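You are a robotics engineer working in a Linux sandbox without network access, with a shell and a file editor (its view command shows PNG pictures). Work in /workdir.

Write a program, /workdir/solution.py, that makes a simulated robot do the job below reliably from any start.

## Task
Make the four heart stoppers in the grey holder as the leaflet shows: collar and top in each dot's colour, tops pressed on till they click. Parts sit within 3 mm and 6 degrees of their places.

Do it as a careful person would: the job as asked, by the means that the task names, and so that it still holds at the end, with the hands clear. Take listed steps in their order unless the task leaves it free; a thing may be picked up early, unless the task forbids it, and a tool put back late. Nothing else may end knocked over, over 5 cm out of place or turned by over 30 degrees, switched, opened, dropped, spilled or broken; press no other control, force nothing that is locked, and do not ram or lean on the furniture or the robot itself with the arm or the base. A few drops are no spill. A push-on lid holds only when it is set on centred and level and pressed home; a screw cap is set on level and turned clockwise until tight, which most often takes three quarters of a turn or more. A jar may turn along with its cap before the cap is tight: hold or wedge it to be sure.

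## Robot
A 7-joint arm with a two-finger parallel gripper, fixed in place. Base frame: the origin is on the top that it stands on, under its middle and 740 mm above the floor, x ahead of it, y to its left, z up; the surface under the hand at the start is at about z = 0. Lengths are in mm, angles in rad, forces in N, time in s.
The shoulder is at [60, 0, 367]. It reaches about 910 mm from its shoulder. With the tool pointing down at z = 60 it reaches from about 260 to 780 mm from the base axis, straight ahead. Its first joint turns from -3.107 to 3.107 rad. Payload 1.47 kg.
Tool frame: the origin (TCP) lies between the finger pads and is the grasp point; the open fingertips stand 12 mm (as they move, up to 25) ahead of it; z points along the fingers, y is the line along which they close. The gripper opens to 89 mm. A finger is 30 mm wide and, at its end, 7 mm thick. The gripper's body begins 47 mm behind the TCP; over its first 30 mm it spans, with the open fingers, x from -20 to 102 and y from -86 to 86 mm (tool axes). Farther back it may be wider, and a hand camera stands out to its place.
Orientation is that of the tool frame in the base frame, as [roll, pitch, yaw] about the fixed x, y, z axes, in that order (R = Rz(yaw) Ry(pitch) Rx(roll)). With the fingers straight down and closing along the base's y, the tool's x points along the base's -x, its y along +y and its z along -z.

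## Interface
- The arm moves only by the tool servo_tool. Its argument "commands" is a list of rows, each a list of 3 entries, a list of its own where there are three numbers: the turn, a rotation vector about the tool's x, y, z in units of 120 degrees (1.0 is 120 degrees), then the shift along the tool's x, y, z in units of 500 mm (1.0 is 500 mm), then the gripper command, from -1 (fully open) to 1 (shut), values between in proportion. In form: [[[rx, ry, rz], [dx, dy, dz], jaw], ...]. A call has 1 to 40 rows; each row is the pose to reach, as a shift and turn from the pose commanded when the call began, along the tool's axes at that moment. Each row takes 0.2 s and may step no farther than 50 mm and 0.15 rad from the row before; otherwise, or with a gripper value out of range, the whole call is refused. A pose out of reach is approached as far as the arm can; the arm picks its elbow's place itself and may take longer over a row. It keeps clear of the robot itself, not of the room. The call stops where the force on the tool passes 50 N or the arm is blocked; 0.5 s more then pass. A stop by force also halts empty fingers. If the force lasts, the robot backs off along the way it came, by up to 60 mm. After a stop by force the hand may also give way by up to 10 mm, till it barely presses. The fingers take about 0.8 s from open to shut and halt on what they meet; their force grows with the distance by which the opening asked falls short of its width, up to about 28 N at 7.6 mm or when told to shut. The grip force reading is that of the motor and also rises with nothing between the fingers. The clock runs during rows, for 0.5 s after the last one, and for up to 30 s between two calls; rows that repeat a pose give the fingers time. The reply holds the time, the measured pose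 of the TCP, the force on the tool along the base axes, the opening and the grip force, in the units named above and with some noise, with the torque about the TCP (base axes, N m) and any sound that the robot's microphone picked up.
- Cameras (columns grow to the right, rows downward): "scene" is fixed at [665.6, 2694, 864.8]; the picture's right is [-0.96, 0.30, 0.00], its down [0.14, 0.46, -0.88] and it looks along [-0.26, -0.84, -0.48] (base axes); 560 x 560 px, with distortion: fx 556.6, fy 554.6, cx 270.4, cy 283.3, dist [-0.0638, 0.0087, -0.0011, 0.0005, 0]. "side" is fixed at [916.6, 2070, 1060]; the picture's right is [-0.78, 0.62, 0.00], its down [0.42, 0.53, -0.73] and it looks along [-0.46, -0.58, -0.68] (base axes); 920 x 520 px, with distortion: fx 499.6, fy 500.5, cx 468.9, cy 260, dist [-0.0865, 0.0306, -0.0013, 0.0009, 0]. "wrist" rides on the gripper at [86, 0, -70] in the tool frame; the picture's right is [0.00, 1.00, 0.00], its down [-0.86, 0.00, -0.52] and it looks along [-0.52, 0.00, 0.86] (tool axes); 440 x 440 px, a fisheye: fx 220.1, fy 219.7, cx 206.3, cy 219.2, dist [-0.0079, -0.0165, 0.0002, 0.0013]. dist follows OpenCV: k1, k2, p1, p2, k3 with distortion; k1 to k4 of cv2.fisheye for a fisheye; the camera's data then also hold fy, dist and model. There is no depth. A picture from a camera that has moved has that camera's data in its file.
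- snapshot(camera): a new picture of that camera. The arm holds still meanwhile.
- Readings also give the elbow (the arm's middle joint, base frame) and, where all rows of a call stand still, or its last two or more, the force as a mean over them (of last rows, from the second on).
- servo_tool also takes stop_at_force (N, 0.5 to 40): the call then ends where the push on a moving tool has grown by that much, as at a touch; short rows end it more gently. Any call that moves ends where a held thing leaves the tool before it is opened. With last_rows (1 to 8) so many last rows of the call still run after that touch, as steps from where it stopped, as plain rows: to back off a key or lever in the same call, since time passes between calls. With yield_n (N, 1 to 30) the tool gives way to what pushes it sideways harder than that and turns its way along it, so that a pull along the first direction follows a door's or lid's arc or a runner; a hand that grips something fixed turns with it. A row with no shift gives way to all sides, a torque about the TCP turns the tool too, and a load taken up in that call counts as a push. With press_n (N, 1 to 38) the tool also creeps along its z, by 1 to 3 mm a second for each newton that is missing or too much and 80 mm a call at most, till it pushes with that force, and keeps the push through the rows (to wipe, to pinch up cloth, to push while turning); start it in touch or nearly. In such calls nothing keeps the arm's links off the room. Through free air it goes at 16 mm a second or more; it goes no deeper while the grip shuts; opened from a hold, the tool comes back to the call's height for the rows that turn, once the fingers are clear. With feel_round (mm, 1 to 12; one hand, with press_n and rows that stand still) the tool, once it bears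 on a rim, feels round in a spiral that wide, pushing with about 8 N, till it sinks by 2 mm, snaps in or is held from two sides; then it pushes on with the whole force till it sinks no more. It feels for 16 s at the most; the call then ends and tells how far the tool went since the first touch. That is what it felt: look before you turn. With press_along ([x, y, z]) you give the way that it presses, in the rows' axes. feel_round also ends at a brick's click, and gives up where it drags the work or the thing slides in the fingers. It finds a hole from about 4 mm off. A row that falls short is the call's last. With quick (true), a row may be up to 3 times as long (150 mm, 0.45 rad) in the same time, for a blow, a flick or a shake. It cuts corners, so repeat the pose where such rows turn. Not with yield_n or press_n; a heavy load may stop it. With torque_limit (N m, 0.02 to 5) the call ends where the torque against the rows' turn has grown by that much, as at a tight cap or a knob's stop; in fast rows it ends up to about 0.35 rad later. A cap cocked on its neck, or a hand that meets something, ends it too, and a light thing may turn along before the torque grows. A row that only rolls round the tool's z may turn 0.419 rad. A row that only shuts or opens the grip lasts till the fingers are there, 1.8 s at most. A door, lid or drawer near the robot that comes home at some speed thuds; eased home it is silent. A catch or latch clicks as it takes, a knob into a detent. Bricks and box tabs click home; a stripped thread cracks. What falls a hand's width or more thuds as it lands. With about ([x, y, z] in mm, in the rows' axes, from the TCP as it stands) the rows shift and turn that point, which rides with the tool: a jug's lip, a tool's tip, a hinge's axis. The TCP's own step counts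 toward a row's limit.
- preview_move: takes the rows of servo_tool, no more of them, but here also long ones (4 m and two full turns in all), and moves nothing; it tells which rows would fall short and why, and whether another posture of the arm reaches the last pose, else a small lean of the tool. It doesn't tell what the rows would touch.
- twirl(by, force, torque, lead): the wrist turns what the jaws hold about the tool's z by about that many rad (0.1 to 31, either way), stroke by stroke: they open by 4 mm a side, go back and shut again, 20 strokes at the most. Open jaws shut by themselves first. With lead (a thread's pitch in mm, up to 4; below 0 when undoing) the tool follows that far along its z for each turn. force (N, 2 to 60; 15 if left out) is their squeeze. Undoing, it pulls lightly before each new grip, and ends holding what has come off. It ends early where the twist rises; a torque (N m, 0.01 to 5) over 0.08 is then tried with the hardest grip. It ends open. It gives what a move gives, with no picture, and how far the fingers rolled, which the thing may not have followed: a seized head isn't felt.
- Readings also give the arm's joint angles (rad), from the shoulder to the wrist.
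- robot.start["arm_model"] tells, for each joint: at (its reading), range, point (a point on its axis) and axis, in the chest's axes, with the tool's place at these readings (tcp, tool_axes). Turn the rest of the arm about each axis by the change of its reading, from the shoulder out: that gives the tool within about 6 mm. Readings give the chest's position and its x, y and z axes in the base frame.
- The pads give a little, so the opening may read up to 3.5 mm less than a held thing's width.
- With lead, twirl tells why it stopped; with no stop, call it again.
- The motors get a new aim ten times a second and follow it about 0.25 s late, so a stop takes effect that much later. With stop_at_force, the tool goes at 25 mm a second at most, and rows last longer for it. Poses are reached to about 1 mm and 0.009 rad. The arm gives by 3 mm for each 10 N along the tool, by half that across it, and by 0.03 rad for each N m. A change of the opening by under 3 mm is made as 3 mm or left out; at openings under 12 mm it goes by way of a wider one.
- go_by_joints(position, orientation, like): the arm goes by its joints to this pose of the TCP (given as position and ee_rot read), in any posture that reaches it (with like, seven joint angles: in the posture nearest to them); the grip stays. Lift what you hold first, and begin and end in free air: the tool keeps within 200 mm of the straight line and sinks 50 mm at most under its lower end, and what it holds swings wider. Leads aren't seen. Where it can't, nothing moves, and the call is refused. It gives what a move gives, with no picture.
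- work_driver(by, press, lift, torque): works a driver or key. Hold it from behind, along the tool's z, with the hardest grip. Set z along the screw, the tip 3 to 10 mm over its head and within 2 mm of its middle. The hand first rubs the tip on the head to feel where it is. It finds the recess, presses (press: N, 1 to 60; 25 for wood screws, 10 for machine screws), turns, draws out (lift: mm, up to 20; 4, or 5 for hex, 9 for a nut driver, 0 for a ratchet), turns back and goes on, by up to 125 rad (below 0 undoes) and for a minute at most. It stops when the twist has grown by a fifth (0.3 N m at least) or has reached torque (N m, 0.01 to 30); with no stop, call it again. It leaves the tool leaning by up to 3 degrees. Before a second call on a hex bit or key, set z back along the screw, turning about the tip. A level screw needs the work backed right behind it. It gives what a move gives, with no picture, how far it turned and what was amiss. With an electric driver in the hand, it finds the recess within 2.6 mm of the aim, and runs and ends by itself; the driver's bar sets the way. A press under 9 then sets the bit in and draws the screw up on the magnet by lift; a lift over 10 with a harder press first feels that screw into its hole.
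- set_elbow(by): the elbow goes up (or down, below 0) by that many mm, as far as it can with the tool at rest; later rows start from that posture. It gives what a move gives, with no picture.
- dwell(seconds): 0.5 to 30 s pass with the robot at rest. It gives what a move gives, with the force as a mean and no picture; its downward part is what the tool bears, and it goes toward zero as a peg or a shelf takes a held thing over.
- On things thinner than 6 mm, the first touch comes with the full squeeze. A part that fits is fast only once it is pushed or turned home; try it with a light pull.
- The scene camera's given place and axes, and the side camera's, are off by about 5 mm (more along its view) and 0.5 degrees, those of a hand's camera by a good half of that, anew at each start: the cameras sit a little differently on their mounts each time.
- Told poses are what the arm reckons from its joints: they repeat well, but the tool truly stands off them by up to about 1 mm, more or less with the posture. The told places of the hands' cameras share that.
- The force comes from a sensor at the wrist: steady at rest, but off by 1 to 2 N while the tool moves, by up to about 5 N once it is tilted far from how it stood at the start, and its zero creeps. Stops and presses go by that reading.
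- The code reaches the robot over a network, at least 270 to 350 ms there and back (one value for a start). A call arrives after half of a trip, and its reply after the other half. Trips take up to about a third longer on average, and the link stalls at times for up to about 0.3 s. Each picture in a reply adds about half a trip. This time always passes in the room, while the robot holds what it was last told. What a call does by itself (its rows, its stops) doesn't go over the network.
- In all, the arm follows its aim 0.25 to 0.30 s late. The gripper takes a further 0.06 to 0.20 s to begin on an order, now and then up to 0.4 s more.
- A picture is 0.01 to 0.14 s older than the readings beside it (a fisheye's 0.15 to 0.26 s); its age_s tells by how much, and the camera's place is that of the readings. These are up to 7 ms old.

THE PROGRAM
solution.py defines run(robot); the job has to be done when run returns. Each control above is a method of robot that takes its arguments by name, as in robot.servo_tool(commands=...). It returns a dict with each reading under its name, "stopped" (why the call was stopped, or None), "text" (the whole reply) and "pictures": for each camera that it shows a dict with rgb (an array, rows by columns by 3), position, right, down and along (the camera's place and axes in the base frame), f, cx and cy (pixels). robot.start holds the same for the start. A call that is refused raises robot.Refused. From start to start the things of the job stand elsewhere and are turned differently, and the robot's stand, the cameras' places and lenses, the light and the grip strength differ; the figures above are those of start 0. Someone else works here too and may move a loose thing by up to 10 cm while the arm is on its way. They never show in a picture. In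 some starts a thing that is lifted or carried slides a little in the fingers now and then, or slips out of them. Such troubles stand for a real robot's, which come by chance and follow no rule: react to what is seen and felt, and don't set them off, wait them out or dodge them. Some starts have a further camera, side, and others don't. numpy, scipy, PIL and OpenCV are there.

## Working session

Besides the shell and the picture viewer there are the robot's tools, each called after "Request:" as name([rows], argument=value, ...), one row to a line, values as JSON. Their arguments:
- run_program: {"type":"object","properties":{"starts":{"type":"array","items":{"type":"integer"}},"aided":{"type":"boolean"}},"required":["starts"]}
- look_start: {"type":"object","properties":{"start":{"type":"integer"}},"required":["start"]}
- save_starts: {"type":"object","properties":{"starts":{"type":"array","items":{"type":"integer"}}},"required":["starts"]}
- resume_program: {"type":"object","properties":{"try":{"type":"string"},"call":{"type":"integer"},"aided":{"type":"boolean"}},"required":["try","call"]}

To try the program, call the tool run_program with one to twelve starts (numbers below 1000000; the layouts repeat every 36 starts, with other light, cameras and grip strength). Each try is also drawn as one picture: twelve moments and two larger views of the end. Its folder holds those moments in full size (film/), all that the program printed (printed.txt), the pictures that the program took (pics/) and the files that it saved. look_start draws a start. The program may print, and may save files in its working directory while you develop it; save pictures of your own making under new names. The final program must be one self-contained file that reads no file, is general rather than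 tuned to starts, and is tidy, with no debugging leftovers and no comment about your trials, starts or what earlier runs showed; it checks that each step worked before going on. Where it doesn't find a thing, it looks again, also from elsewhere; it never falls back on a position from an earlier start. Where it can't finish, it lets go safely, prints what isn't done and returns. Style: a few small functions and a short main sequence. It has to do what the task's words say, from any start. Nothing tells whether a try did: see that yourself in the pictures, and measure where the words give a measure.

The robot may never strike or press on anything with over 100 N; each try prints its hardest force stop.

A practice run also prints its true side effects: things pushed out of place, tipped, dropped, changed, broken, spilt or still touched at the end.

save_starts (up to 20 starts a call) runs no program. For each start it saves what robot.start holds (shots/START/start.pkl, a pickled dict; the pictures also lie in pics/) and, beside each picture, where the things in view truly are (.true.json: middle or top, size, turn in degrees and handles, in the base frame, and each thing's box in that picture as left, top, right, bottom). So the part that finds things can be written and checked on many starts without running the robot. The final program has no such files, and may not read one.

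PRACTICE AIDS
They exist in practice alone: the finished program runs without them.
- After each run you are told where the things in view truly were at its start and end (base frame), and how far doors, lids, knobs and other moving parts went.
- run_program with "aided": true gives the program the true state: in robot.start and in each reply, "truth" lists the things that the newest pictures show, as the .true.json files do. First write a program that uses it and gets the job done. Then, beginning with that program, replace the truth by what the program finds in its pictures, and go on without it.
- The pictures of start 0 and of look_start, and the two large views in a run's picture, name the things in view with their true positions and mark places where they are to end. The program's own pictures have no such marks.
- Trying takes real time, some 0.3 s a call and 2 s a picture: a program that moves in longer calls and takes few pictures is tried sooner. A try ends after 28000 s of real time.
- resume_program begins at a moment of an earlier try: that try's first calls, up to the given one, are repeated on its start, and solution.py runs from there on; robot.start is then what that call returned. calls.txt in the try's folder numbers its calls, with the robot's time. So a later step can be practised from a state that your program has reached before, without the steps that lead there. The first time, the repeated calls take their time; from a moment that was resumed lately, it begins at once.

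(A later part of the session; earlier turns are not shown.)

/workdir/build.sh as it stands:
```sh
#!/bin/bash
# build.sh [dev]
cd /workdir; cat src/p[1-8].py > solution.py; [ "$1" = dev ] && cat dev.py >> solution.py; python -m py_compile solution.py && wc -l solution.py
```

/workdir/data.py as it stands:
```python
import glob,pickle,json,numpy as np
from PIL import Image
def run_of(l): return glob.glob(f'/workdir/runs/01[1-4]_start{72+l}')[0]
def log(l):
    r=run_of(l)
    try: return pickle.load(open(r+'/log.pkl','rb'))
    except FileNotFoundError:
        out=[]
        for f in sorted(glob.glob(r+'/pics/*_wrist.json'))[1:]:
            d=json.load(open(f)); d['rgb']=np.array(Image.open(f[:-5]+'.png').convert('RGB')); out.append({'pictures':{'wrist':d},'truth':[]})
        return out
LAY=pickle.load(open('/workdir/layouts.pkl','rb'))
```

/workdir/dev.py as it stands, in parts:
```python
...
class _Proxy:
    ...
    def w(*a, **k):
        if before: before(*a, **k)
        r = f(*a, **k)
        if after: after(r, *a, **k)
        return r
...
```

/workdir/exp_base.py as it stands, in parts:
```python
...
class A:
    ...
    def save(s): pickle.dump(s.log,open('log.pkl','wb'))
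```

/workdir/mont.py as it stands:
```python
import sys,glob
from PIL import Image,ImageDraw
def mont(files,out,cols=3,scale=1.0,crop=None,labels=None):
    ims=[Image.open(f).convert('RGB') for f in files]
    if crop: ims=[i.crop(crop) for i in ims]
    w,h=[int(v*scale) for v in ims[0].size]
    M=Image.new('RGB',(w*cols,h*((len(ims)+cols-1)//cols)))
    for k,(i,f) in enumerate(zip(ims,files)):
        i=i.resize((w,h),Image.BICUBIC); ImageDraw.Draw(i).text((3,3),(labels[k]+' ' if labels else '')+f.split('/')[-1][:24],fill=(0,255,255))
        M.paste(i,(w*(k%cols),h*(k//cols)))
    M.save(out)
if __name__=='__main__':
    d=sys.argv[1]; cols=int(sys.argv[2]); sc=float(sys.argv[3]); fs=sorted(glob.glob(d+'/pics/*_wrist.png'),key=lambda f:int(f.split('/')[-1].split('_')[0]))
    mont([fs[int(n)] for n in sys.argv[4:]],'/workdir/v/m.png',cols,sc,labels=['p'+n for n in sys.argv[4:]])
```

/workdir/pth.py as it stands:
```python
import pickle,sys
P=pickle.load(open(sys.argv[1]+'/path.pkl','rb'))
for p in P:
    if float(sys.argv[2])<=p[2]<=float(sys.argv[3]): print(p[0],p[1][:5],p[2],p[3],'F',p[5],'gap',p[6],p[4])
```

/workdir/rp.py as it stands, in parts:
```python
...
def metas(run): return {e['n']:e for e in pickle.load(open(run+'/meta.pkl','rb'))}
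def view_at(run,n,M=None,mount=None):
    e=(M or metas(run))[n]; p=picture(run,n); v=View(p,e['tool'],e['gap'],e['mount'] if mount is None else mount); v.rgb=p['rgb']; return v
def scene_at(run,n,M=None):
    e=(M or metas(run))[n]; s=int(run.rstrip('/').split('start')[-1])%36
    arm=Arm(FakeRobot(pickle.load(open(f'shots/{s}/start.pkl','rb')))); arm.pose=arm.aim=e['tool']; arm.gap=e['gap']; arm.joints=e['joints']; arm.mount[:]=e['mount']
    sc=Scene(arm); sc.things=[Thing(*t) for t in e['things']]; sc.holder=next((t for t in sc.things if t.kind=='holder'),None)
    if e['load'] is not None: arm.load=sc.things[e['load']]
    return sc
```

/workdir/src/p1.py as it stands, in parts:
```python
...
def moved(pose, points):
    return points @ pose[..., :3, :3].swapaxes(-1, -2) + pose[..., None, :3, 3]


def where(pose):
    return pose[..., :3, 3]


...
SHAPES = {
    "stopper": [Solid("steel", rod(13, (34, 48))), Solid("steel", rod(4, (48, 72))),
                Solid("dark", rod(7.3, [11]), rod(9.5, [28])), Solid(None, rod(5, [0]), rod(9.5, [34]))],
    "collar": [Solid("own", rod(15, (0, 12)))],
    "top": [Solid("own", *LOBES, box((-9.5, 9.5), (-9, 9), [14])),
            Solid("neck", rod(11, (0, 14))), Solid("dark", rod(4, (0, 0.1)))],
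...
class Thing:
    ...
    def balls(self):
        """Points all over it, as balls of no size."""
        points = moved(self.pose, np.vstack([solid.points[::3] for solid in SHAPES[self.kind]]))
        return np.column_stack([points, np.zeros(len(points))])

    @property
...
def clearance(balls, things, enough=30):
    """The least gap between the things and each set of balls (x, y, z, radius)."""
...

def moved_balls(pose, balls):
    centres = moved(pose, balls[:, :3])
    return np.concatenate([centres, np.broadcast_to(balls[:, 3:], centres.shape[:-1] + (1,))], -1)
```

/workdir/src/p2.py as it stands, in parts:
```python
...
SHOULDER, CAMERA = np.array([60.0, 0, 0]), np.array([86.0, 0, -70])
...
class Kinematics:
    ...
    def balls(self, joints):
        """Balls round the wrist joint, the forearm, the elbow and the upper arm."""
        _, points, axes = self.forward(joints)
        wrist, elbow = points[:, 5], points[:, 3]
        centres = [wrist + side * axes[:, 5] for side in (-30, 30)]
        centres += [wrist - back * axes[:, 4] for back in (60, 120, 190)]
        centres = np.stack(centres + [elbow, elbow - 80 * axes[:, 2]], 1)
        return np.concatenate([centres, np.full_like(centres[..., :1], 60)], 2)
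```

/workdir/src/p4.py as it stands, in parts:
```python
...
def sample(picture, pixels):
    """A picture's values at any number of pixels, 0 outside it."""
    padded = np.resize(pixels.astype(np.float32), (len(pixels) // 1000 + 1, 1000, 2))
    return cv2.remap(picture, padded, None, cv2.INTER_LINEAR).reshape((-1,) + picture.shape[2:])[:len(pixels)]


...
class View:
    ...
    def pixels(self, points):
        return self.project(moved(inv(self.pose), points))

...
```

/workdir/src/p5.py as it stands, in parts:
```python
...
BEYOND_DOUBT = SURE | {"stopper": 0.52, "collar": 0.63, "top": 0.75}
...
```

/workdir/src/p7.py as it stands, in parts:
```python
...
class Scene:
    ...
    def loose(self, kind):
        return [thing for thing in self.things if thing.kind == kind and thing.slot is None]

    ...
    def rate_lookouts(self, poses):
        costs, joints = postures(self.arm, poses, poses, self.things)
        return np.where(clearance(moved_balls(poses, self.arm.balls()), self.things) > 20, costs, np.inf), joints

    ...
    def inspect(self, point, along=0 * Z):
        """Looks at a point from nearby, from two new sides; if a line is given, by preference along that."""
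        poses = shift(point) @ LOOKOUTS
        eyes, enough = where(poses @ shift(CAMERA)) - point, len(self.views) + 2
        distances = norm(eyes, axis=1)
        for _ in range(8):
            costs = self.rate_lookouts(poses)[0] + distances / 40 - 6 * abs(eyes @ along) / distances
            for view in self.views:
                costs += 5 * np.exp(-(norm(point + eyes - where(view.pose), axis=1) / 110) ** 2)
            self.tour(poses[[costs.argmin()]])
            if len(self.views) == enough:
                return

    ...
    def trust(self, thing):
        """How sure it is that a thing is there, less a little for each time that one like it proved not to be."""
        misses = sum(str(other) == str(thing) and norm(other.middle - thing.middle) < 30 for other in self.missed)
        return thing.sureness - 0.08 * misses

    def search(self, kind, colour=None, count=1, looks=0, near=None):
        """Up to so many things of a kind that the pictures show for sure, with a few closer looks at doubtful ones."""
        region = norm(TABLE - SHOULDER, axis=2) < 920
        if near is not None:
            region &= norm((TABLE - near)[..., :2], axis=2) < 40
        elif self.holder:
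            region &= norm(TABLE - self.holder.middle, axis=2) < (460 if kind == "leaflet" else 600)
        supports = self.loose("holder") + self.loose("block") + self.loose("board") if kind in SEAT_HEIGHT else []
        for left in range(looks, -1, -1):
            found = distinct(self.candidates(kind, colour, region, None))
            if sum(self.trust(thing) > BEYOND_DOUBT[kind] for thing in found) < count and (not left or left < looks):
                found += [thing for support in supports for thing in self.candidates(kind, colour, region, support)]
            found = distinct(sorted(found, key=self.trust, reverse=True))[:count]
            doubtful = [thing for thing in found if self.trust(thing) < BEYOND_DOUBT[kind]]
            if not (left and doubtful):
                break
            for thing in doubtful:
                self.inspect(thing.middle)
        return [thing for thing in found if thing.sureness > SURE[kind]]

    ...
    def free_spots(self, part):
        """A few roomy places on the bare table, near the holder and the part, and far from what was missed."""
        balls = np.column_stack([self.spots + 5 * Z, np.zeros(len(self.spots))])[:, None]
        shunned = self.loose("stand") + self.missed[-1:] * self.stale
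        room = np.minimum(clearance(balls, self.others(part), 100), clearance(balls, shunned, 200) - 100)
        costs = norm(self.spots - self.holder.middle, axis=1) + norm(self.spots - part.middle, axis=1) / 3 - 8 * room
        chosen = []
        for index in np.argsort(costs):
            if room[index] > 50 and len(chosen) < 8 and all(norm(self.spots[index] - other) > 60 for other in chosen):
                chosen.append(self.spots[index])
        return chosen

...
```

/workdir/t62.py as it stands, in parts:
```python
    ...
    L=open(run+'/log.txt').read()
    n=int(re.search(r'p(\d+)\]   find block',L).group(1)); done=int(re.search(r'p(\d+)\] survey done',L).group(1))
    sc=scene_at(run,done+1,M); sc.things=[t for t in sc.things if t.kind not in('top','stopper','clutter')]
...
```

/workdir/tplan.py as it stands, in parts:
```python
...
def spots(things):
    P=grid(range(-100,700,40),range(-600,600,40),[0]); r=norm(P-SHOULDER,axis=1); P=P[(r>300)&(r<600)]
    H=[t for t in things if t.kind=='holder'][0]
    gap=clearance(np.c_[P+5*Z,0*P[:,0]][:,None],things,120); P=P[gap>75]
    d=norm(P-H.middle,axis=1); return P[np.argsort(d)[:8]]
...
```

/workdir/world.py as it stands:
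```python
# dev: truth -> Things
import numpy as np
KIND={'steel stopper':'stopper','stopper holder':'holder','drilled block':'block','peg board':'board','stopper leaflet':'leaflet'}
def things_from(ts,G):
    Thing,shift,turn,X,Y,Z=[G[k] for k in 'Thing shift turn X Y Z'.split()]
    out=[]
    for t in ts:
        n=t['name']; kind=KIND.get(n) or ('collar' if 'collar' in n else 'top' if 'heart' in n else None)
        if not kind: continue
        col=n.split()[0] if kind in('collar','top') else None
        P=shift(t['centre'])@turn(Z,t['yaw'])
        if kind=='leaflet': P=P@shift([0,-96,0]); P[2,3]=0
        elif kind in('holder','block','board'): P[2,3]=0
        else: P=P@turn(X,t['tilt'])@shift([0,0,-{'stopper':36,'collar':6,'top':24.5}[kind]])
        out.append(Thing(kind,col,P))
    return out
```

```bash
cd /workdir; export OMP_NUM_THREADS=1 OPENBLAS_NUM_THREADS=1; cat > edlib.py <<'EOF'
def sub(n, old, new):
    f=f'/workdir/src/p{n}.py'; s=open(f).read()
    assert s.count(old)==1,(n,old,s.count(old))
    open(f,'w').write(s.replace(old,new))
EOF
cat > ed2.py <<'EOF'
from edlib import sub
sub(7,'''            if sum(self.trust(thing) > BEYOND_DOUBT[kind] for thing in found) < count and (not left or left < looks):
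''','''            look_first = found and left == looks > 0
            if sum(self.trust(thing) > BEYOND_DOUBT[kind] for thing in found) < count and not look_first:
''')
sub(7,'''        distances = norm(eyes, axis=1)
        for _ in range(8):
            costs = self.rate_lookouts(poses)[0] + distances / 40 - 6 * abs(eyes @ along) / distances
''','''        distances, rays = norm(eyes, axis=1), point + eyes[:, None] * np.linspace(0.3, 1, 15)[:, None]
        poor = distances / 40 - 6 * abs(eyes @ along) / distances + 10 * (clearance(as_balls(rays), self.things) < 10)
        for _ in range(8):
            costs = self.rate_lookouts(poses)[0] + poor
''')
sub(7,'''        balls = np.column_stack([self.spots + 5 * Z, np.zeros(len(self.spots))])[:, None]
''','''        balls = as_balls(self.spots[:, None] + 5 * Z)
''')
sub(1,'''        """Points all over it, as balls of no size."""
        points = moved(self.pose, np.vstack([solid.points[::3] for solid in SHAPES[self.kind]]))
        return np.column_stack([points, np.zeros(len(points))])
''','''        """Points all over it."""
        return as_balls(moved(self.pose, np.vstack([solid.points[::3] for solid in SHAPES[self.kind]])))
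''')
sub(1,'''def moved_balls(pose, balls):
    centres = moved(pose, balls[:, :3])
    return np.concatenate([centres, np.broadcast_to(balls[:, 3:], centres.shape[:-1] + (1,))], -1)
''','''def as_balls(centres, radii=0):
    return np.concatenate([centres, np.broadcast_to(radii, centres.shape[:-1])[..., None]], -1)


def moved_balls(pose, balls):
    return as_balls(moved(pose, balls[:, :3]), balls[:, 3])
''')
sub(2,'''        centres = np.stack(centres + [elbow, elbow - 80 * axes[:, 2]], 1)
        return np.concatenate([centres, np.full_like(centres[..., :1], 60)], 2)
''','''        return as_balls(np.stack(centres + [elbow, elbow - 80 * axes[:, 2]], 1), 60)
''')
EOF
python ed2.py && ./build.sh dev && (python mock.py 6 13 & python mock.py -e 7; wait) 2>&1 | tail -30
```

```text
1524 solution.py
layout 7
layout 6
   pick red top [ 286. -151.   20.] cost 9.9 w48/66 tilt 20
   moved yellow collar
   slip stopper
Setback: the stopper left the fingers
   moved purple collar
Setback: the purple collar is no longer where it was
All four heart stoppers are made.
   picks 16 calls 328 t 38
   route None [[392, 405, 132], [397, 404, 137], [411, 286, 183], [285, -303, 195], [371, -318, 130], [372, -352, 150]] 2.2
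   pick teal top [163. -90.  41.] cost 11.8 w18/28 tilt 60
All four heart stoppers are made.
   picks 16 calls 287 t 42
layout 13
   pick stopper [324.6 486.2  14.1] cost 9.2 w26/44 tilt 57
   pick teal top [355.  76.  10.] cost 10.2 w49/67 tilt 20
   route teal top [[404, -26, 124], [406, -36, 183], [305, -16, 145], [-21, 306, 154], [-16, 308, 128], [5, 426, 133]] 3.0
All four heart stoppers are made.
   picks 17 calls 316 t 40
```

Request:
run_program(starts=[151,152,145,165,173,175], aided=true)

```text
start 151: the program ran to its end; ended at 1148 s after 454 calls; force stops 0; side effects: none; picture: runs/031_start151/film.png
truly, at the start (base frame, mm): stopper holder middle [455.0, -282.0, 20.0], turned 178.0 degrees; steel stopper middle [814.0, -380.0, 36.0], turned 121.0 degrees; red collar middle [410.0, -435.0, 6.0], turned -162.0 degrees; steel stopper middle [256.0, -420.0, 36.0], turned 10.0 degrees; yellow collar middle [760.0, -218.0, 6.0], turned 66.0 degrees; steel stopper middle [746.0, -406.0, 36.0], turned 44.0 degrees; teal collar middle [626.0, -124.0, 6.0], turned -80.0 degrees; steel stopper middle [480.0, -371.0, 36.0], turned -108.0 degrees; purple collar middle [693.0, -263.0, 6.0], turned 141.0 degrees; red heart top middle [91.0, -369.0, 10.0], turned 174.0 degrees; yellow heart top middle [541.0, -167.0, 10.0], turned -164.0 degrees; teal heart top middle [196.0, -253.0, 41.0], turned -162.0 degrees; purple heart top middle [121.0, -433.0, 10.0], turned 67.0 degrees; peg board middle [239.0, -295.0, 14.0], turned -177.0 degrees
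truly, at the end (base frame, mm): stopper holder middle [455.0, -282.0, 20.0], turned 178.0 degrees; steel stopper middle [361.0, -285.0, 42.0], turned -45.0 degrees; red collar middle [548.0, -292.0, 60.0], turned -135.0 degrees; steel stopper middle [548.0, -291.0, 42.0], turned 39.0 degrees; yellow collar middle [485.0, -289.0, 60.0], turned -26.0 degrees; steel stopper middle [424.0, -286.0, 42.0], turned 121.0 degrees; teal collar middle [424.0, -287.0, 60.0], turned -112.0 degrees; steel stopper middle [486.0, -289.0, 42.0], turned -94.0 degrees; purple collar middle [361.0, -285.0, 60.0], turned 153.0 degrees; red heart top middle [548.0, -291.0, 91.0], turned -3.0 degrees; yellow heart top middle [486.0, -289.0, 91.0], turned -2.0 degrees; teal heart top middle [424.0, -286.0, 91.0], turned 178.0 degrees; purple heart top middle [361.0, -285.0, 91.0], turned 178.0 degrees; peg board middle [239.0, -295.0, 14.0], turned -177.0 degrees; stopper leaflet middle [450.0, -582.0, 133.0], turned 180.0 degrees
Setback: the stopper is no longer where it was
All four heart stoppers are made.
real 899 wait 364 cpu 248 pics 142 clock 1147.9 MB 506 leaflet still

start 152: the program ran to its end; ended at 1184 s after 452 calls; force stops 0; side effects: none; picture: runs/031_start152/film.png
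truly, at the start (base frame, mm): stopper holder middle [520.0, 279.0, 20.0], turned -3.0 degrees; steel stopper middle [398.0, 166.0, 36.0], turned -137.0 degrees; red collar middle [257.0, 272.0, 6.0], turned 110.0 degrees; steel stopper middle [202.0, 445.0, 36.0], turned -15.0 degrees; yellow collar middle [611.0, 178.0, 6.0], turned 114.0 degrees; steel stopper middle [244.0, 376.0, 36.0], turned 93.0 degrees; teal collar middle [573.0, 423.0, 6.0], turned 79.0 degrees; steel stopper middle [255.0, 186.0, 36.0], turned -63.0 degrees; purple collar middle [463.0, 409.0, 6.0], turned 84.0 degrees; red heart top middle [429.0, 387.0, 10.0], turned -53.0 degrees; yellow heart top middle [487.0, 424.0, 17.0], turned -172.0 degrees; teal heart top middle [854.0, 200.0, 41.0], turned 44.0 degrees; purple heart top middle [711.0, 285.0, 10.0], turned 161.0 degrees
truly, at the end (base frame, mm): stopper holder middle [520.0, 279.0, 20.0], turned -3.0 degrees; steel stopper middle [613.0, 280.0, 42.0], turned -126.0 degrees; red collar middle [427.0, 288.0, 60.0], turned 91.0 degrees; steel stopper middle [489.0, 286.0, 42.0], turned -79.0 degrees; yellow collar middle [489.0, 285.0, 60.0], turned 111.0 degrees; steel stopper middle [551.0, 283.0, 42.0], turned 93.0 degrees; teal collar middle [550.0, 283.0, 60.0], turned 91.0 degrees; steel stopper middle [427.0, 289.0, 42.0], turned -65.0 degrees; purple collar middle [613.0, 280.0, 60.0], turned 81.0 degrees; red heart top middle [427.0, 289.0, 91.0], turned 178.0 degrees; yellow heart top middle [489.0, 286.0, 91.0], turned 178.0 degrees; teal heart top middle [551.0, 283.0, 91.0], turned -1.0 degrees; purple heart top middle [613.0, 280.0, 91.0], turned 177.0 degrees; drilled block middle [335.0, 393.0, 19.0], turned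 0.0 degrees
All four heart stoppers are made.
real 881 wait 370 cpu 250 pics 138 clock 1183.9 MB 478 leaflet still

start 145: the program ran to its end; ended at 1527 s after 614 calls; force stops 0; side effects: none; picture: runs/031_start145/film.png
truly, at the start (base frame, mm): stopper holder middle [159.0, 384.0, 20.0], turned -91.0 degrees; steel stopper middle [412.0, 668.0, 36.0], turned -169.0 degrees; red collar middle [-46.0, 510.0, 6.0], turned -72.0 degrees; steel stopper middle [259.0, 499.0, 36.0], turned 112.0 degrees; yellow collar middle [259.0, 774.0, 6.0], turned -90.0 degrees; steel stopper middle [81.0, 537.0, 36.0], turned 37.0 degrees; teal collar middle [292.0, 350.0, 6.0], turned -128.0 degrees; steel stopper middle [87.0, 422.0, 36.0], turned -77.0 degrees; purple collar middle [122.0, 654.0, 6.0], turned 12.0 degrees; red heart top middle [215.0, 184.0, 26.0], turned 37.0 degrees; yellow heart top middle [31.0, 394.0, 10.0], turned -123.0 degrees; teal heart top middle [301.0, 145.0, 10.0], turned -43.0 degrees; purple heart top middle [260.0, 245.0, 16.0], turned 11.0 degrees; stopper leaflet middle [432.0, 400.0, 133.0], turned -90.0 degrees; peg board middle [176.0, 167.0, 14.0], turned -91.0 degrees; drilled block middle [243.0, 615.0, 19.0], turned -90.0 degrees
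truly, at the end (base frame, mm): stopper holder middle [159.0, 384.0, 20.0], turned -91.0 degrees; steel stopper middle [163.0, 290.0, 42.0], turned 86.0 degrees; red collar middle [166.0, 476.0, 60.0], turned -117.0 degrees; steel stopper middle [165.0, 414.0, 42.0], turned 126.0 degrees; yellow collar middle [164.0, 414.0, 60.0], turned -16.0 degrees; steel stopper middle [166.0, 476.0, 42.0], turned 36.0 degrees; teal collar middle [164.0, 351.0, 60.0], turned -129.0 degrees; steel stopper middle [164.0, 352.0, 42.0], turned -104.0 degrees; purple collar middle [163.0, 289.0, 60.0], turned -93.0 degrees; red heart top middle [166.0, 476.0, 91.0], turned -90.0 degrees; yellow heart top middle [165.0, 414.0, 91.0], turned -90.0 degrees; teal heart top middle [164.0, 352.0, 91.0], turned -91.0 degrees; purple heart top middle [163.0, 290.0, 91.0], turned -91.0 degrees; stopper leaflet middle [433.0, 400.0, 133.0], turned -90.0 degrees; peg board middle [176.0, 167.0, 14.0], turned -91.0 degrees; drilled block middle [243.0, 615.0, 19.0], turned -90.0 degrees
Setback: the stopper left the fingers
Setback: the red top left the fingers
Setback: the purple top left the fingers
Setback: the purple top left the fingers
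All four heart stoppers are made.
real 1080 wait 502 cpu 302 pics 192 clock 1527.0 MB 640 leaflet still

start 165: the program ran to its end; ended at 1204 s after 471 calls; force stops 0; side effects: none; picture: runs/031_start165/film.png
truly, at the start (base frame, mm): stopper holder middle [257.0, 328.0, 20.0], turned -84.0 degrees; steel stopper middle [331.0, 726.0, 36.0], turned 176.0 degrees; red collar middle [365.0, 624.0, 6.0], turned 23.0 degrees; steel stopper middle [142.0, 510.0, 13.0], turned 150.0 degrees; yellow collar middle [161.0, 457.0, 6.0], turned 77.0 degrees; steel stopper middle [494.0, 590.0, 36.0], turned 75.0 degrees; steel stopper middle [219.0, 493.0, 36.0], turned -129.0 degrees; purple collar middle [347.0, 341.0, 6.0], turned -107.0 degrees; red heart top middle [387.0, 277.0, 10.0], turned 175.0 degrees; yellow heart top middle [124.0, 392.0, 21.0], turned -90.0 degrees; teal heart top middle [288.0, 10.0, 10.0], turned -50.0 degrees; purple heart top middle [310.0, 131.0, 26.0], turned 47.0 degrees; stopper leaflet middle [531.0, 334.0, 133.0], turned -89.0 degrees; peg board middle [268.0, 115.0, 14.0], turned -90.0 degrees; drilled block middle [230.0, 590.0, 19.0], turned -93.0 degrees
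truly, at the end (base frame, mm): stopper holder middle [257.0, 328.0, 20.0], turned -84.0 degrees; steel stopper middle [255.0, 421.0, 42.0], turned 47.0 degrees; red collar middle [255.0, 421.0, 60.0], turned -17.0 degrees; steel stopper middle [266.0, 297.0, 42.0], turned -85.0 degrees; yellow collar middle [259.0, 358.0, 60.0], turned 68.0 degrees; steel stopper middle [272.0, 235.0, 42.0], turned -69.0 degrees; teal collar middle [266.0, 297.0, 60.0], turned 23.0 degrees; steel stopper middle [260.0, 359.0, 42.0], turned -154.0 degrees; purple collar middle [272.0, 235.0, 60.0], turned -102.0 degrees; red heart top middle [255.0, 421.0, 91.0], turned -85.0 degrees; yellow heart top middle [260.0, 359.0, 91.0], turned -85.0 degrees; teal heart top middle [266.0, 297.0, 91.0], turned 96.0 degrees; purple heart top middle [272.0, 235.0, 91.0], turned -85.0 degrees; peg board middle [268.0, 115.0, 14.0], turned -90.0 degrees; stopper leaflet middle [531.0, 334.0, 133.0], turned -89.0 degrees
Setback: something is in the way of the teal top
All four heart stoppers are made.
real 920 wait 376 cpu 267 pics 143 clock 1204.2 MB 465 leaflet still

start 173: the program ran to its end; ended at 1244 s after 496 calls; force stops 0; side effects: none; picture: runs/031_start173/film.png
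truly, at the start (base frame, mm): stopper holder middle [203.0, 337.0, 20.0], turned 172.0 degrees; steel stopper middle [225.0, 237.0, 36.0], turned 153.0 degrees; red collar middle [297.0, 209.0, 6.0], turned -158.0 degrees; steel stopper middle [3.0, 521.0, 36.0], turned 108.0 degrees; yellow collar middle [-16.0, 463.0, 6.0], turned 30.0 degrees; steel stopper middle [34.0, 392.0, 36.0], turned 16.0 degrees; teal collar middle [252.0, 503.0, 6.0], turned -153.0 degrees; steel stopper middle [169.0, 522.0, 36.0], turned 113.0 degrees; purple collar middle [149.0, 204.0, 6.0], turned -61.0 degrees; red heart top middle [315.0, -96.0, 10.0], turned -114.0 degrees; yellow heart top middle [353.0, 125.0, 10.0], turned 160.0 degrees; teal heart top middle [369.0, -17.0, 10.0], turned 117.0 degrees; purple heart top middle [274.0, 110.0, 10.0], turned -178.0 degrees; tall poured block middle [177.0, 775.0, 21.0], turned 10.0 degrees; drilled block middle [343.0, 465.0, 19.0], turned -90.0 degrees
truly, at the end (base frame, mm): stopper holder middle [203.0, 337.0, 20.0], turned 172.0 degrees; steel stopper middle [172.0, 335.0, 42.0], turned 160.0 degrees; red collar middle [294.0, 318.0, 60.0], turned -152.0 degrees; steel stopper middle [294.0, 318.0, 42.0], turned 86.0 degrees; yellow collar middle [232.0, 327.0, 60.0], turned 21.0 degrees; steel stopper middle [110.0, 345.0, 42.0], turned 6.0 degrees; teal collar middle [171.0, 335.0, 60.0], turned -87.0 degrees; steel stopper middle [232.0, 327.0, 42.0], turned 119.0 degrees; purple collar middle [109.0, 345.0, 60.0], turned -10.0 degrees; red heart top middle [294.0, 318.0, 91.0], turned 172.0 degrees; yellow heart top middle [233.0, 327.0, 91.0], turned 172.0 degrees; teal heart top middle [172.0, 335.0, 91.0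], turned 172.0 degrees; purple heart top middle [110.0, 345.0, 91.0], turned 171.0 degrees; drilled block middle [343.0, 465.0, 19.0], turned -90.0 degrees; stopper leaflet middle [532.0, 250.0, 133.0], turned -90.0 degrees; peg board middle [268.0, 15.0, 14.0], turned -90.0 degrees
Setback: the yellow top is no longer where it was
All four heart stoppers are made.
real 959 wait 397 cpu 275 pics 148 clock 1244.2 MB 820 leaflet still

start 175: the program ran to its end; ended at 1304 s after 552 calls; force stops 0; side effects: none; picture: runs/031_start175/film.png
truly, at the start (base frame, mm): stopper holder middle [429.0, 149.0, 20.0], turned 13.0 degrees; steel stopper middle [217.0, 444.0, 36.0], turned -148.0 degrees; red collar middle [471.0, 250.0, 6.0], turned 32.0 degrees; steel stopper middle [370.0, 268.0, 36.0], turned 21.0 degrees; yellow collar middle [542.0, 287.0, 6.0], turned 178.0 degrees; steel stopper middle [198.0, 294.0, 36.0], turned 41.0 degrees; teal collar middle [308.0, 590.0, 6.0], turned -174.0 degrees; steel stopper middle [672.0, 234.0, 36.0], turned -131.0 degrees; purple collar middle [442.0, 429.0, 6.0], turned -139.0 degrees; red heart top middle [559.0, 381.0, 10.0], turned 179.0 degrees; yellow heart top middle [756.0, 431.0, 10.0], turned 75.0 degrees; teal heart top middle [627.0, 313.0, 10.0], turned 64.0 degrees; purple heart top middle [841.0, 237.0, 26.0], turned 147.0 degrees; drilled block middle [335.0, 393.0, 19.0], turned 0.0 degrees; medium poured block middle [28.0, 324.0, 16.0], turned -20.0 degrees; stopper leaflet middle [550.0, 582.0, 133.0], turned 0.0 degrees
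truly, at the end (base frame, mm): stopper holder middle [429.0, 149.0, 20.0], turned 13.0 degrees; steel stopper middle [336.0, 135.0, 42.0], turned 164.0 degrees; red collar middle [337.0, 135.0, 60.0], turned -16.0 degrees; steel stopper middle [518.0, 176.0, 42.0], turned 2.0 degrees; yellow collar middle [397.0, 148.0, 60.0], turned 130.0 degrees; steel stopper middle [397.0, 148.0, 42.0], turned 8.0 degrees; teal collar middle [456.0, 163.0, 60.0], turned 64.0 degrees; steel stopper middle [457.0, 163.0, 42.0], turned -134.0 degrees; purple collar middle [518.0, 176.0, 60.0], turned -179.0 degrees; red heart top middle [336.0, 135.0, 91.0], turned -167.0 degrees; yellow heart top middle [396.0, 148.0, 91.0], turned 12.0 degrees; teal heart top middle [457.0, 163.0, 91.0], turned 13.0 degrees; purple heart top middle [518.0, 176.0, 91.0], turned -167.0 degrees; drilled block middle [335.0, 393.0, 19.0], turned 0.0 degrees
Setback: the yellow top left the fingers
Setback: the purple collar left the fingers
All four heart stoppers are made.
real 974 wait 419 cpu 285 pics 174 clock 1303.8 MB 407 leaflet still
```

```bash
cd /workdir; grep -n -B7 -A2 "in the way" runs/031_start165/log.txt | cut -c1-240; grep "TRUTH moved\|clutter" runs/031_start165/log.txt | cut -c1-220; echo; grep -n -B3 "no longer" runs/031_start151/log.txt runs/031_start173/log.txt | cut -c1-240;  for r in 151 152 145 173 175; do echo == $r; grep "TRUTH moved" runs/031_start$r/log.txt | cut -c1-200; done
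```

```text
110-[632s p71]   refit teal top [289.4  11.4  10.2] lean 94 sure 0.78/334 ERR [1.4 1.4 0.2] tilt 93 dyaw -1 by [-0.1  0.9  0. ]
111-[632s p71]   refit teal top [289.3  10.8  10.2] lean 94 sure 0.82/1145 ERR [1.3 0.8 0.2] tilt 93 dyaw -1 by [-0.1 -0.6  0. ]
112-[643s p71]   gap 48.1
113-[643s p71] REFUSED go_by_joints it found no way there; nothing moved {'position': [513.740756477967, -111.34857475821195, 277.29490574899256], 'orientation': [-2.3471235442907155, -0.17874168163825255, -1.1682525665949477], 'like': [0.4
114-[656s p71] SET DOWN [ 340. -192.    0.] lean 0 tool tilt 80
115-[660s p72]     servo_tool call 233 [349.3, -214.3, 91.1] F [-0.6, -0.1, 0.4] gap 48.1 stopped in row 4: the arm was blocked (hand on something outside); the []
116-[664s p72]     servo_tool call 234 [357.8, -217.5, 85.5] F [-0.4, 0.3, 0.2] gap 48.1 stopped in row 17: the arm was blocked (hand on something outside); th []
117:[666s p72] SETBACK something is in the way of the teal top
118-[679s p72] SET DOWN [372. -32.   0.] lean 0 tool tilt 80
119-[688s p73]     servo_tool call 243 [372.1, -13.8, 40.1] F [0.0, 0.1, 0.5] gap 48.1 stopped in row 19: t []
[197s p27] survey done: spots 161 clutter [[276, 896], [172, 896], [676, -800], [256, -620], [192, -800], [-180, 788], [-300, 896], [-84, -588]] mount [ 0.2 -0.7  1.9] ('red', 'yellow', 'teal', 'purple')
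[799s p91] survey done: spots 125 clutter [[280, 896], [180, 896], [-180, 840], [-176, 544], [-176, 404], [-180, 704], [-300, 828]] mount [ 0.2 -0.7  1.9] ('red', 'yellow', 'teal', 'purple')
[1073s p125]    TRUTH moved yellow collar [261.0, 360.0, 60.0] -> [259.0, 358.0, 60.0] 0

runs/031_start151/log.txt-63-[366s p45]   refit holder [ 455.  -281.3   20. ] lean 0 sure 0.51/1158 ERR [0.  0.7 0. ] tilt 0 dyaw 0 by [0.4 0.1 0. ]
runs/031_start151/log.txt-64-[378s p45]   threaded 0.6 [ 0.2 -1. ]
runs/031_start151/log.txt-65-[383s p46]   refit stopper [ 421.9 -284.7   42. ] lean 0 sure 0.26/166 ERR [-2.1  2.3  0. ] tilt 0 dyaw 57 by [-2.   1.6  0. ]
runs/031_start151/log.txt:66:[383s p46] SETBACK the stopper is no longer where it was
--
runs/031_start173/log.txt-82-[396s p50]   refit yellow top [351.9 125.8  11.3] lean 93 sure 0.77/267 ERR [-1.1  0.8  1.3] tilt 93 dyaw 1 by [-0.6  1.1  0. ]
runs/031_start173/log.txt-83-[396s p50]   refit yellow top [352.2 125.   11.3] lean 93 sure 0.88/782 ERR [-0.8 -0.   1.3] tilt 93 dyaw 1 by [ 0.3 -0.9  0. ]
runs/031_start173/log.txt-84-[400s p51]   refit yellow top [345.3 133.8  11.3] lean 93 sure 0.10/339 ERR [-44.7  52.8   1.3] tilt 93 dyaw -26 by [-6.8  8.8  0. ]
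runs/031_start173/log.txt:85:[400s p51] SETBACK the yellow top is no longer where it was
== 151
== 152
[660s p77]    TRUTH moved teal heart top [854.0, 200.0, 41.0] -> [857.0, 201.0, 41.0] 0
[660s p77]    TRUTH moved peg board [796.0, 220.0, 14.0] -> [800.0, 223.0, 14.0] 0
== 145
== 173
== 175
```

```bash
cd /workdir; export OMP_NUM_THREADS=1; python pth.py runs/031_start165 636 690 | cut -c1-190; grep -n "^23[2-5]\b" runs/031_start165/calls.txt | cut -c1-400; python mont.py runs/031_start165 2 1.5 72 73; echo; grep -n -B12 "TRUTH moved teal heart" runs/031_start152/log.txt | cut -c1-200; python pth.py runs/031_start152 625 662 | cut -c1-190
```

```text
225 servo 637.5 [275.9, 0.2, 26.5] F [0.0, 0.0, 0.3] gap 65.5 [1.066, 0.471, -0.777, 2.89, 2.304, 0.503, 0.513]
226 servo 639.6 [276.4, 0.7, 27.0] F [-0.1, -0.3, 0.7] gap 48.1 [1.063, 0.466, -0.773, 2.889, 2.293, 0.494, 0.525]
227 servo 642.9 [259.7, -9.5, 122.1] F [0.2, 0.2, 0.2] gap 48.1 [1.18, -0.49, -1.051, 3.005, 2.018, -0.356, 0.508]
228 servo 649.0 [513.9, -111.1, 277.1] F [0.1, 0.5, 0.2] gap 48.1 [0.944, -0.504, -1.166, 2.672, 0.831, -0.07, -0.108]
229 go_by 652.2 [559.9, -221.9, 341.3] F [0.2, 0.3, 0.1] gap 48.1 [-0.072, 0.042, -0.532, 2.131, 0.96, 0.799, -1.679]
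230 go_by 654.5 [424.3, -366.7, 321.1] F [0.2, 0.1, 0.2] gap 48.1 [-1.002, 0.305, 0.035, 1.691, 0.421, 1.374, -2.768]
231 go_by 656.3 [340.2, -209.9, 134.9] F [-0.1, 0.1, 0.2] gap 48.1 [-1.194, 0.935, 0.183, 1.677, 0.459, 1.813, -2.773]
233 servo 660.0 [349.3, -214.3, 91.1] F [-0.6, -0.1, 0.4] gap 48.1 [-1.18, 1.058, 0.188, 1.585, 0.438, 1.766, -2.796]
234 servo 664.3 [357.8, -217.5, 85.5] F [-0.4, 0.3, 0.2] gap 48.1 [-1.173, 1.072, 0.197, 1.559, 0.436, 1.749, -2.805]
235 servo 665.9 [340.1, -209.4, 133.6] F [-0.3, 0.4, 0.3] gap 48.1 [-1.206, 0.941, 0.197, 1.679, 0.452, 1.808, -2.765]
236 go_by 667.9 [344.9, -215.9, 201.0] F [0.1, 0.2, 0.2] gap 48.1 [-1.183, 0.572, 0.211, 1.881, 0.428, 1.676, -2.768]
237 go_by 671.0 [346.6, -105.2, 163.3] F [-0.4, 0.0, 0.1] gap 48.1 [-0.557, 0.489, 0.091, 2.018, 0.119, 1.548, -0.874]
238 go_by 674.2 [350.5, -34.0, 153.6] F [-0.6, -0.2, 0.1] gap 48.1 [0.113, 0.401, -0.072, 2.159, -0.183, 1.41, 1.002]
239 go_by 677.5 [367.8, 58.9, 161.3] F [0.2, -0.1, -0.1] gap 48.1 [0.728, 0.314, -0.176, 2.295, -0.496, 1.281, 2.892]
240 go_by 679.0 [371.7, -14.5, 135.0] F [-0.3, 0.1, -0.3] gap 48.1 [0.932, 0.672, -0.298, 2.292, -0.803, 1.393, 2.869]
242 servo 683.5 [372.1, -13.9, 59.5] F [-0.1, 0.2, -0.3] gap 48.1 [0.902, 0.92, -0.265, 2.164, -0.773, 1.297, 2.937]
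243 servo 688.1 [372.1, -13.8, 40.1] F [0.0, 0.1, 0.5] gap 48.1 [0.895, 0.983, -0.258, 2.122, -0.764, 1.278, 2.953]
244 servo 689.9 [372.1, -13.8, 40.1] F [0.1, 0.2, 0.0] gap 60.5 [0.895, 0.983, -0.258, 2.122, -0.764, 1.278, 2.953]
232:232 656.6 s snapshot
233:233 660.0 s servo_tool
234:234 664.3 s servo_tool
235:235 665.9 s servo_tool

108-[620s p72]   refit yellow top [501.9  -2.4  24.5] lean 0 sure 0.52/229 ERR [ 0.9 -2.4 -0.5] tilt 0 dyaw 1 by [ 1.6 -2.9 -0. ]
109-[620s p72]   refit yellow top [501.8  -2.4  24.5] lean 0 sure 0.52/229 ERR [ 0.8 -2.4 -0.5] tilt 0 dyaw 0 by [-0.  0.  0.]
110-[629s p74]   find top purple ['[711.2 284.3  10.5] l94 0.79']
111-[629s p74]   study purple top [711.1 284.3  10.5] lean 94 sure 0.74/1039 ERR [ 0.1 -0.7  0.5] tilt 93 dyaw -0
112-[629s p74] PICK purple top [711.1 284.3  10.5] cost 10.8 width 49/67 tilt 16 [ 0.5  1.   0.   1.2 -0.3  0.9  1. ]
113-[641s p75]   refit purple top [710.  284.6  10.5] lean 94 sure 0.81/270 ERR [-1.  -0.4  0.5] tilt 93 dyaw 3 by [-1.1  0.2  0. ]
114-[641s p75]   refit purple top [710.9 284.5  10.5] lean 94 sure 0.82/949 ERR [-0.1 -0.5  0.5] tilt 93 dyaw 0 by [ 0.9 -0.1  0. ]
115-[645s p76]   refit purple top [709.9 284.9  10.5] lean 94 sure 0.80/340 ERR [-1.1 -0.1  0.5] tilt 93 dyaw 2 by [-1.   0.4  0. ]
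116-[645s p76]   refit purple top [710.5 284.7  10.5] lean 94 sure 0.88/1140 ERR [-0.5 -0.3  0.5] tilt 93 dyaw 1 by [ 0.6 -0.2  0. ]
117-[645s p76]   refit teal collar [573.8 412.8   6. ] lean 0 sure 0.02/4 ERR [  0.8 -10.2   0. ] tilt 0 dyaw -79 by [ 1.5 -9.6  0. ]
118-[656s p76]   gap 49.6
119-[660s p76] SET DOWN [475.5 128.   11.3] lean 93 tool tilt 11
120:[660s p77]    TRUTH moved teal heart top [854.0, 200.0, 41.0] -> [857.0, 201.0, 41.0] 0
221 go_by 625.1 [709.5, 284.4, 148.9] F [-0.4, 0.0, 0.2] gap 60.4 [0.431, 1.121, -0.045, 0.82, 0.047, 1.206, -1.696]
223 go_by 629.4 [710.2, 234.0, 149.8] F [0.8, -0.2, 0.8] gap 60.4 [0.246, 0.913, 0.014, 1.239, 0.403, 0.937, 0.546]
225 servo 638.0 [710.3, 234.1, 150.0] F [0.7, -0.3, 1.0] gap 67.6 [0.246, 0.913, 0.014, 1.239, 0.403, 0.937, 0.546]
226 go_by 640.7 [692.3, 298.1, 126.4] F [0.0, -0.3, 0.0] gap 67.6 [0.506, 0.953, -0.007, 1.237, -0.311, 0.85, 1.037]
228 servo 644.6 [701.8, 291.3, 81.2] F [0.0, -0.1, 0.2] gap 67.6 [0.49, 1.056, -0.012, 1.187, -0.314, 0.791, 1.019]
230 servo 650.4 [708.9, 286.0, 31.4] F [-0.3, -0.4, -0.2] gap 67.6 [0.482, 1.185, -0.021, 1.1, -0.314, 0.744, 1.009]
231 servo 652.3 [710.3, 286.2, 35.3] F [-0.3, -0.8, 4.5] gap 49.6 [0.483, 1.18, -0.024, 1.098, -0.314, 0.747, 1.012]
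232 servo 655.6 [690.4, 297.6, 126.6] F [-0.5, 0.0, 0.5] gap 49.6 [0.51, 0.941, -0.014, 1.26, -0.304, 0.834, 1.011]
233 go_by 658.2 [612.8, 212.4, 131.3] F [-0.4, -0.4, 0.1] gap 49.6 [0.496, 0.656, -0.084, 1.717, -0.216, 0.771, 1.515]
234 go_by 659.9 [501.2, 127.3, 130.0] F [-0.3, -0.2, 0.1] gap 49.6 [0.475, 0.367, -0.141, 2.183, -0.161, 0.707, 2.037]
```

View /workdir/v/m.png

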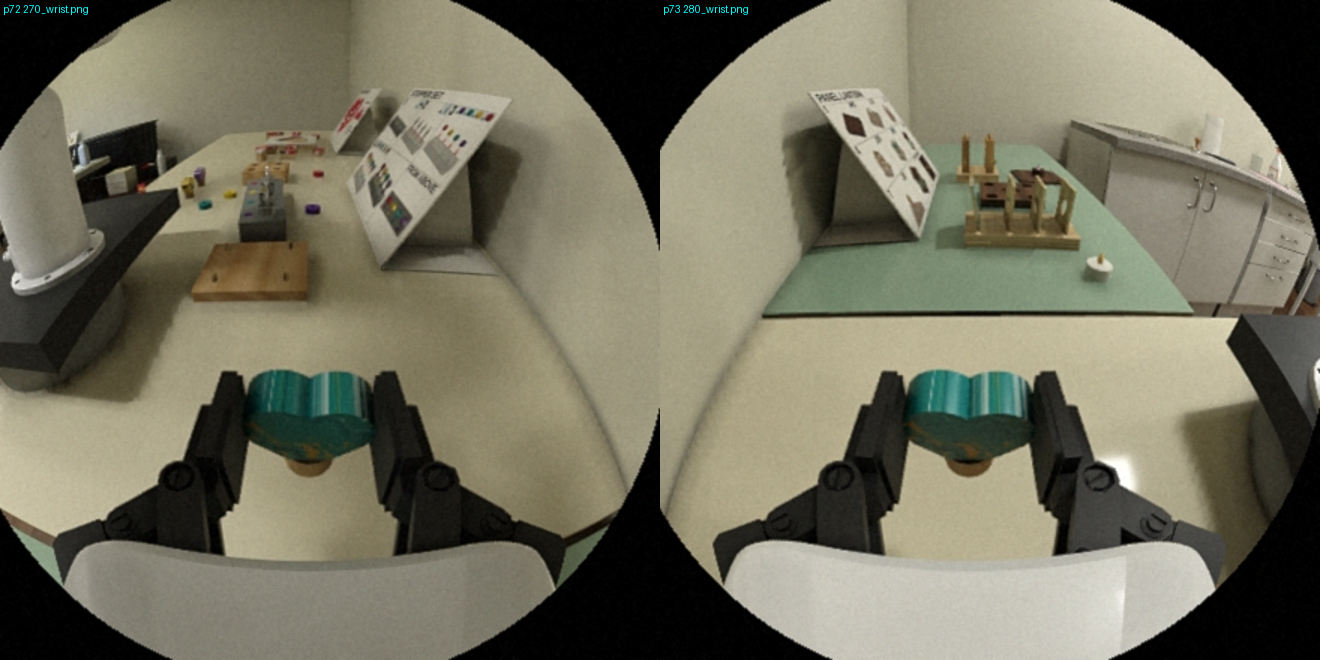

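```bash
cd /workdir; export OMP_NUM_THREADS=1 OPENBLAS_NUM_THREADS=1; cat > t64.py <<'EOF'
import sys,re
from rp import *
tiles=[]
for run in sys.argv[1:]:
    M=metas(run); L=open(run+'/log.txt').read()
    n=int(re.search(r'p(\d+)\]   find block',L).group(1)); done=int(re.search(r'p(\d+)\] survey done',L).group(1))
    sc=scene_at(run,done+1,M); lf=sc.loose('leaflet')[0]
    xs,ys=np.arange(-1200,1200,3.),np.arange(240,-720,-3.)
    P=moved(lf.pose,np.array([[x,y,0] for y in ys for x in xs]))
    acc=np.zeros((len(P),3)); w=np.zeros(len(P))
    for k in range(1,n+1):
        v=view_at(run,k,M,M[done+1]['mount']); px=v.pixels(P); m=sample(v.open.astype(np.float32),px)*(400/norm(P-where(v.pose),axis=1))**6
        acc+=sample(v.rgb.astype(np.float32),px)*m[:,None]; w+=m
    im=np.ascontiguousarray((acc/(w[:,None]+1e-9)).reshape(len(ys),len(xs),3).clip(0,255).astype(np.uint8))
    def pt(p): return (int((p[0]+1200)/3),int((240-p[1])/3))
    for x in range(-1000,1001,250): cv2.line(im,pt((x,240)),pt((x,190)),(255,255,0),1); cv2.putText(im,str(x),pt((x,160)),0,0.35,(255,255,0))
    sh=moved(inv(lf.pose),SHOULDER[None])[0]; cv2.circle(im,pt(sh),5,(255,0,0),-1)
    for s in moved(inv(lf.pose),np.array([t.middle for t in sc.loose('clutter')]+[[9e3,0,0]])): cv2.circle(im,pt(s),16,(255,0,255),1)
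    cv2.putText(im,run[9:]+' L%d'%(int(run.split('start')[1])%36),(5,310),0,0.5,(0,255,255)); tiles.append(im)
Image.fromarray(np.vstack([np.hstack(tiles[i:i+2]) for i in range(0,len(tiles),2)])).save('v/m.png')
EOF
python t64.py runs/031_start165 runs/031_start173 runs/031_start151 runs/031_start152 runs/031_start175 runs/030_start150 runs/030_start120 runs/029_start134
cat > t65.py <<'EOF'
import numpy as np
from data import LAY
np.set_printoptions(precision=0,suppress=True)
for l,ts in (LAY.items() if isinstance(LAY,dict) else enumerate(LAY)):
    lf=[t for t in ts if 'leaflet' in t['name']]
    if not lf: continue
    a=np.radians(lf[0]['yaw']); R=np.array([[np.cos(a),np.sin(a)],[-np.sin(a),np.cos(a)]]); c=np.array(lf[0]['centre'][:2])
    f=lambda p:R@(np.array(p[:2])-c)+[0,96]
    P=np.array([f(t['centre']) for t in ts if any(k in t['name'] for k in('heart','collar','steel'))])
    print(l,'parts x',P[:,0].min().round(),P[:,0].max().round(),'y',P[:,1].min().round(),P[:,1].max().round(),'shoulder',f([60,0]),[(t['name'][:8],f(t['centre']).round().tolist()) for t in ts if 'poured' in t['name']][:1])
EOF
python t65.py
```

```text
1 parts x -374.0 255.0 y -382.0 76.0 shoulder [ 400. -276.] [('poured p', [810.0, -86.0])]
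2 parts x -412.0 356.0 y -364.0 2.0 shoulder [ 296. -445.] [('poured p', [798.0, -178.0])]
3 parts x -350.0 419.0 y -366.0 -60.0 shoulder [ 247. -421.] [('poured p', [802.0, -116.0])]
4 parts x -317.0 296.0 y -353.0 26.0 shoulder [ 300. -326.] [('poured p', [810.0, -86.0])]
5 parts x -368.0 331.0 y -335.0 5.0 shoulder [ 194. -371.] [('poured p', [790.0, -177.0])]
6 parts x -327.0 350.0 y -387.0 -84.0 shoulder [ 258. -397.] [('poured p', [819.0, -254.0])]
7 parts x -364.0 359.0 y -362.0 -51.0 shoulder [ 390. -486.] [('poured p', [810.0, -131.0])]
9 parts x -344.0 331.0 y -461.0 -25.0 shoulder [ 240. -386.] [('medium p', [-522.0, -162.0])]
10 parts x -348.0 323.0 y -396.0 -23.0 shoulder [ 328. -426.] [('poured p', [821.0, -141.0])]
11 parts x -376.0 319.0 y -352.0 -65.0 shoulder [ 287. -369.] [('poured p', [797.0, -79.0])]
12 parts x -280.0 370.0 y -402.0 -40.0 shoulder [ 323. -335.] [('poured p', [820.0, -69.0])]
13 parts x -378.0 274.0 y -351.0 21.0 shoulder [ 350. -326.] [('poured p', [810.0, -86.0])]
14 parts x -357.0 261.0 y -408.0 -41.0 shoulder [ 250. -376.] [('poured p', [810.0, -86.0])]
15 parts x -341.0 259.0 y -387.0 44.0 shoulder [ 350. -426.] [('poured p', [810.0, -131.0])]
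16 parts x -346.0 324.0 y -306.0 4.0 shoulder [ 319. -430.] [('poured p', [829.0, -135.0])]
17 parts x -348.0 411.0 y -415.0 -0.0 shoulder [ 412. -261.] [('poured p', [857.0, -120.0])]
18 parts x -333.0 342.0 y -352.0 61.0 shoulder [ 257. -443.] [('poured p', [810.0, -175.0])]
19 parts x -313.0 328.0 y -399.0 -68.0 shoulder [ 446. -398.] [('poured p', [804.0, -96.0])]
20 parts x -315.0 284.0 y -399.0 -6.0 shoulder [ 457. -294.] [('poured p', [810.0, -176.0])]
21 parts x -394.0 320.0 y -315.0 64.0 shoulder [ 326. -381.] [('poured p', [791.0, -99.0])]
22 parts x -327.0 321.0 y -344.0 -51.0 shoulder [ 350. -426.] [('poured p', [810.0, -131.0])]
23 parts x -321.0 313.0 y -400.0 -46.0 shoulder [-390. -486.] [('medium p', [-522.0, -162.0])]
24 parts x -317.0 358.0 y -381.0 -28.0 shoulder [ 280. -427.] [('poured p', [840.0, -132.0])]
25 parts x -336.0 352.0 y -308.0 3.0 shoulder [ 292. -395.] [('poured p', [794.0, -223.0])]
26 parts x -309.0 218.0 y -330.0 -20.0 shoulder [ 266. -440.] [('medium p', [-530.0, -124.0])]
27 parts x -298.0 372.0 y -426.0 -39.0 shoulder [ 330. -338.] [('poured p', [828.0, -72.0])]
28 parts x -356.0 351.0 y -401.0 -40.0 shoulder [ 335. -428.] [('poured p', [795.0, -133.0])]
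29 parts x -272.0 346.0 y -452.0 -67.0 shoulder [ 250. -376.] [('poured p', [810.0, -86.0])]
30 parts x -244.0 410.0 y -371.0 -8.0 shoulder [ 313. -319.] [('poured p', [873.0, -79.0])]
32 parts x -287.0 358.0 y -347.0 -50.0 shoulder [ 398. -481.] [('poured p', [818.0, -126.0])]
33 parts x -346.0 380.0 y -417.0 -4.0 shoulder [ 208. -393.] [('poured p', [810.0, -221.0])]
34 parts x -368.0 344.0 y -348.0 22.0 shoulder [ 305. -349.] [('poured p', [799.0, -32.0])]
35 parts x -350.0 332.0 y -351.0 -40.0 shoulder [ 390. -486.] [('poured p', [810.0, -131.0])]
```

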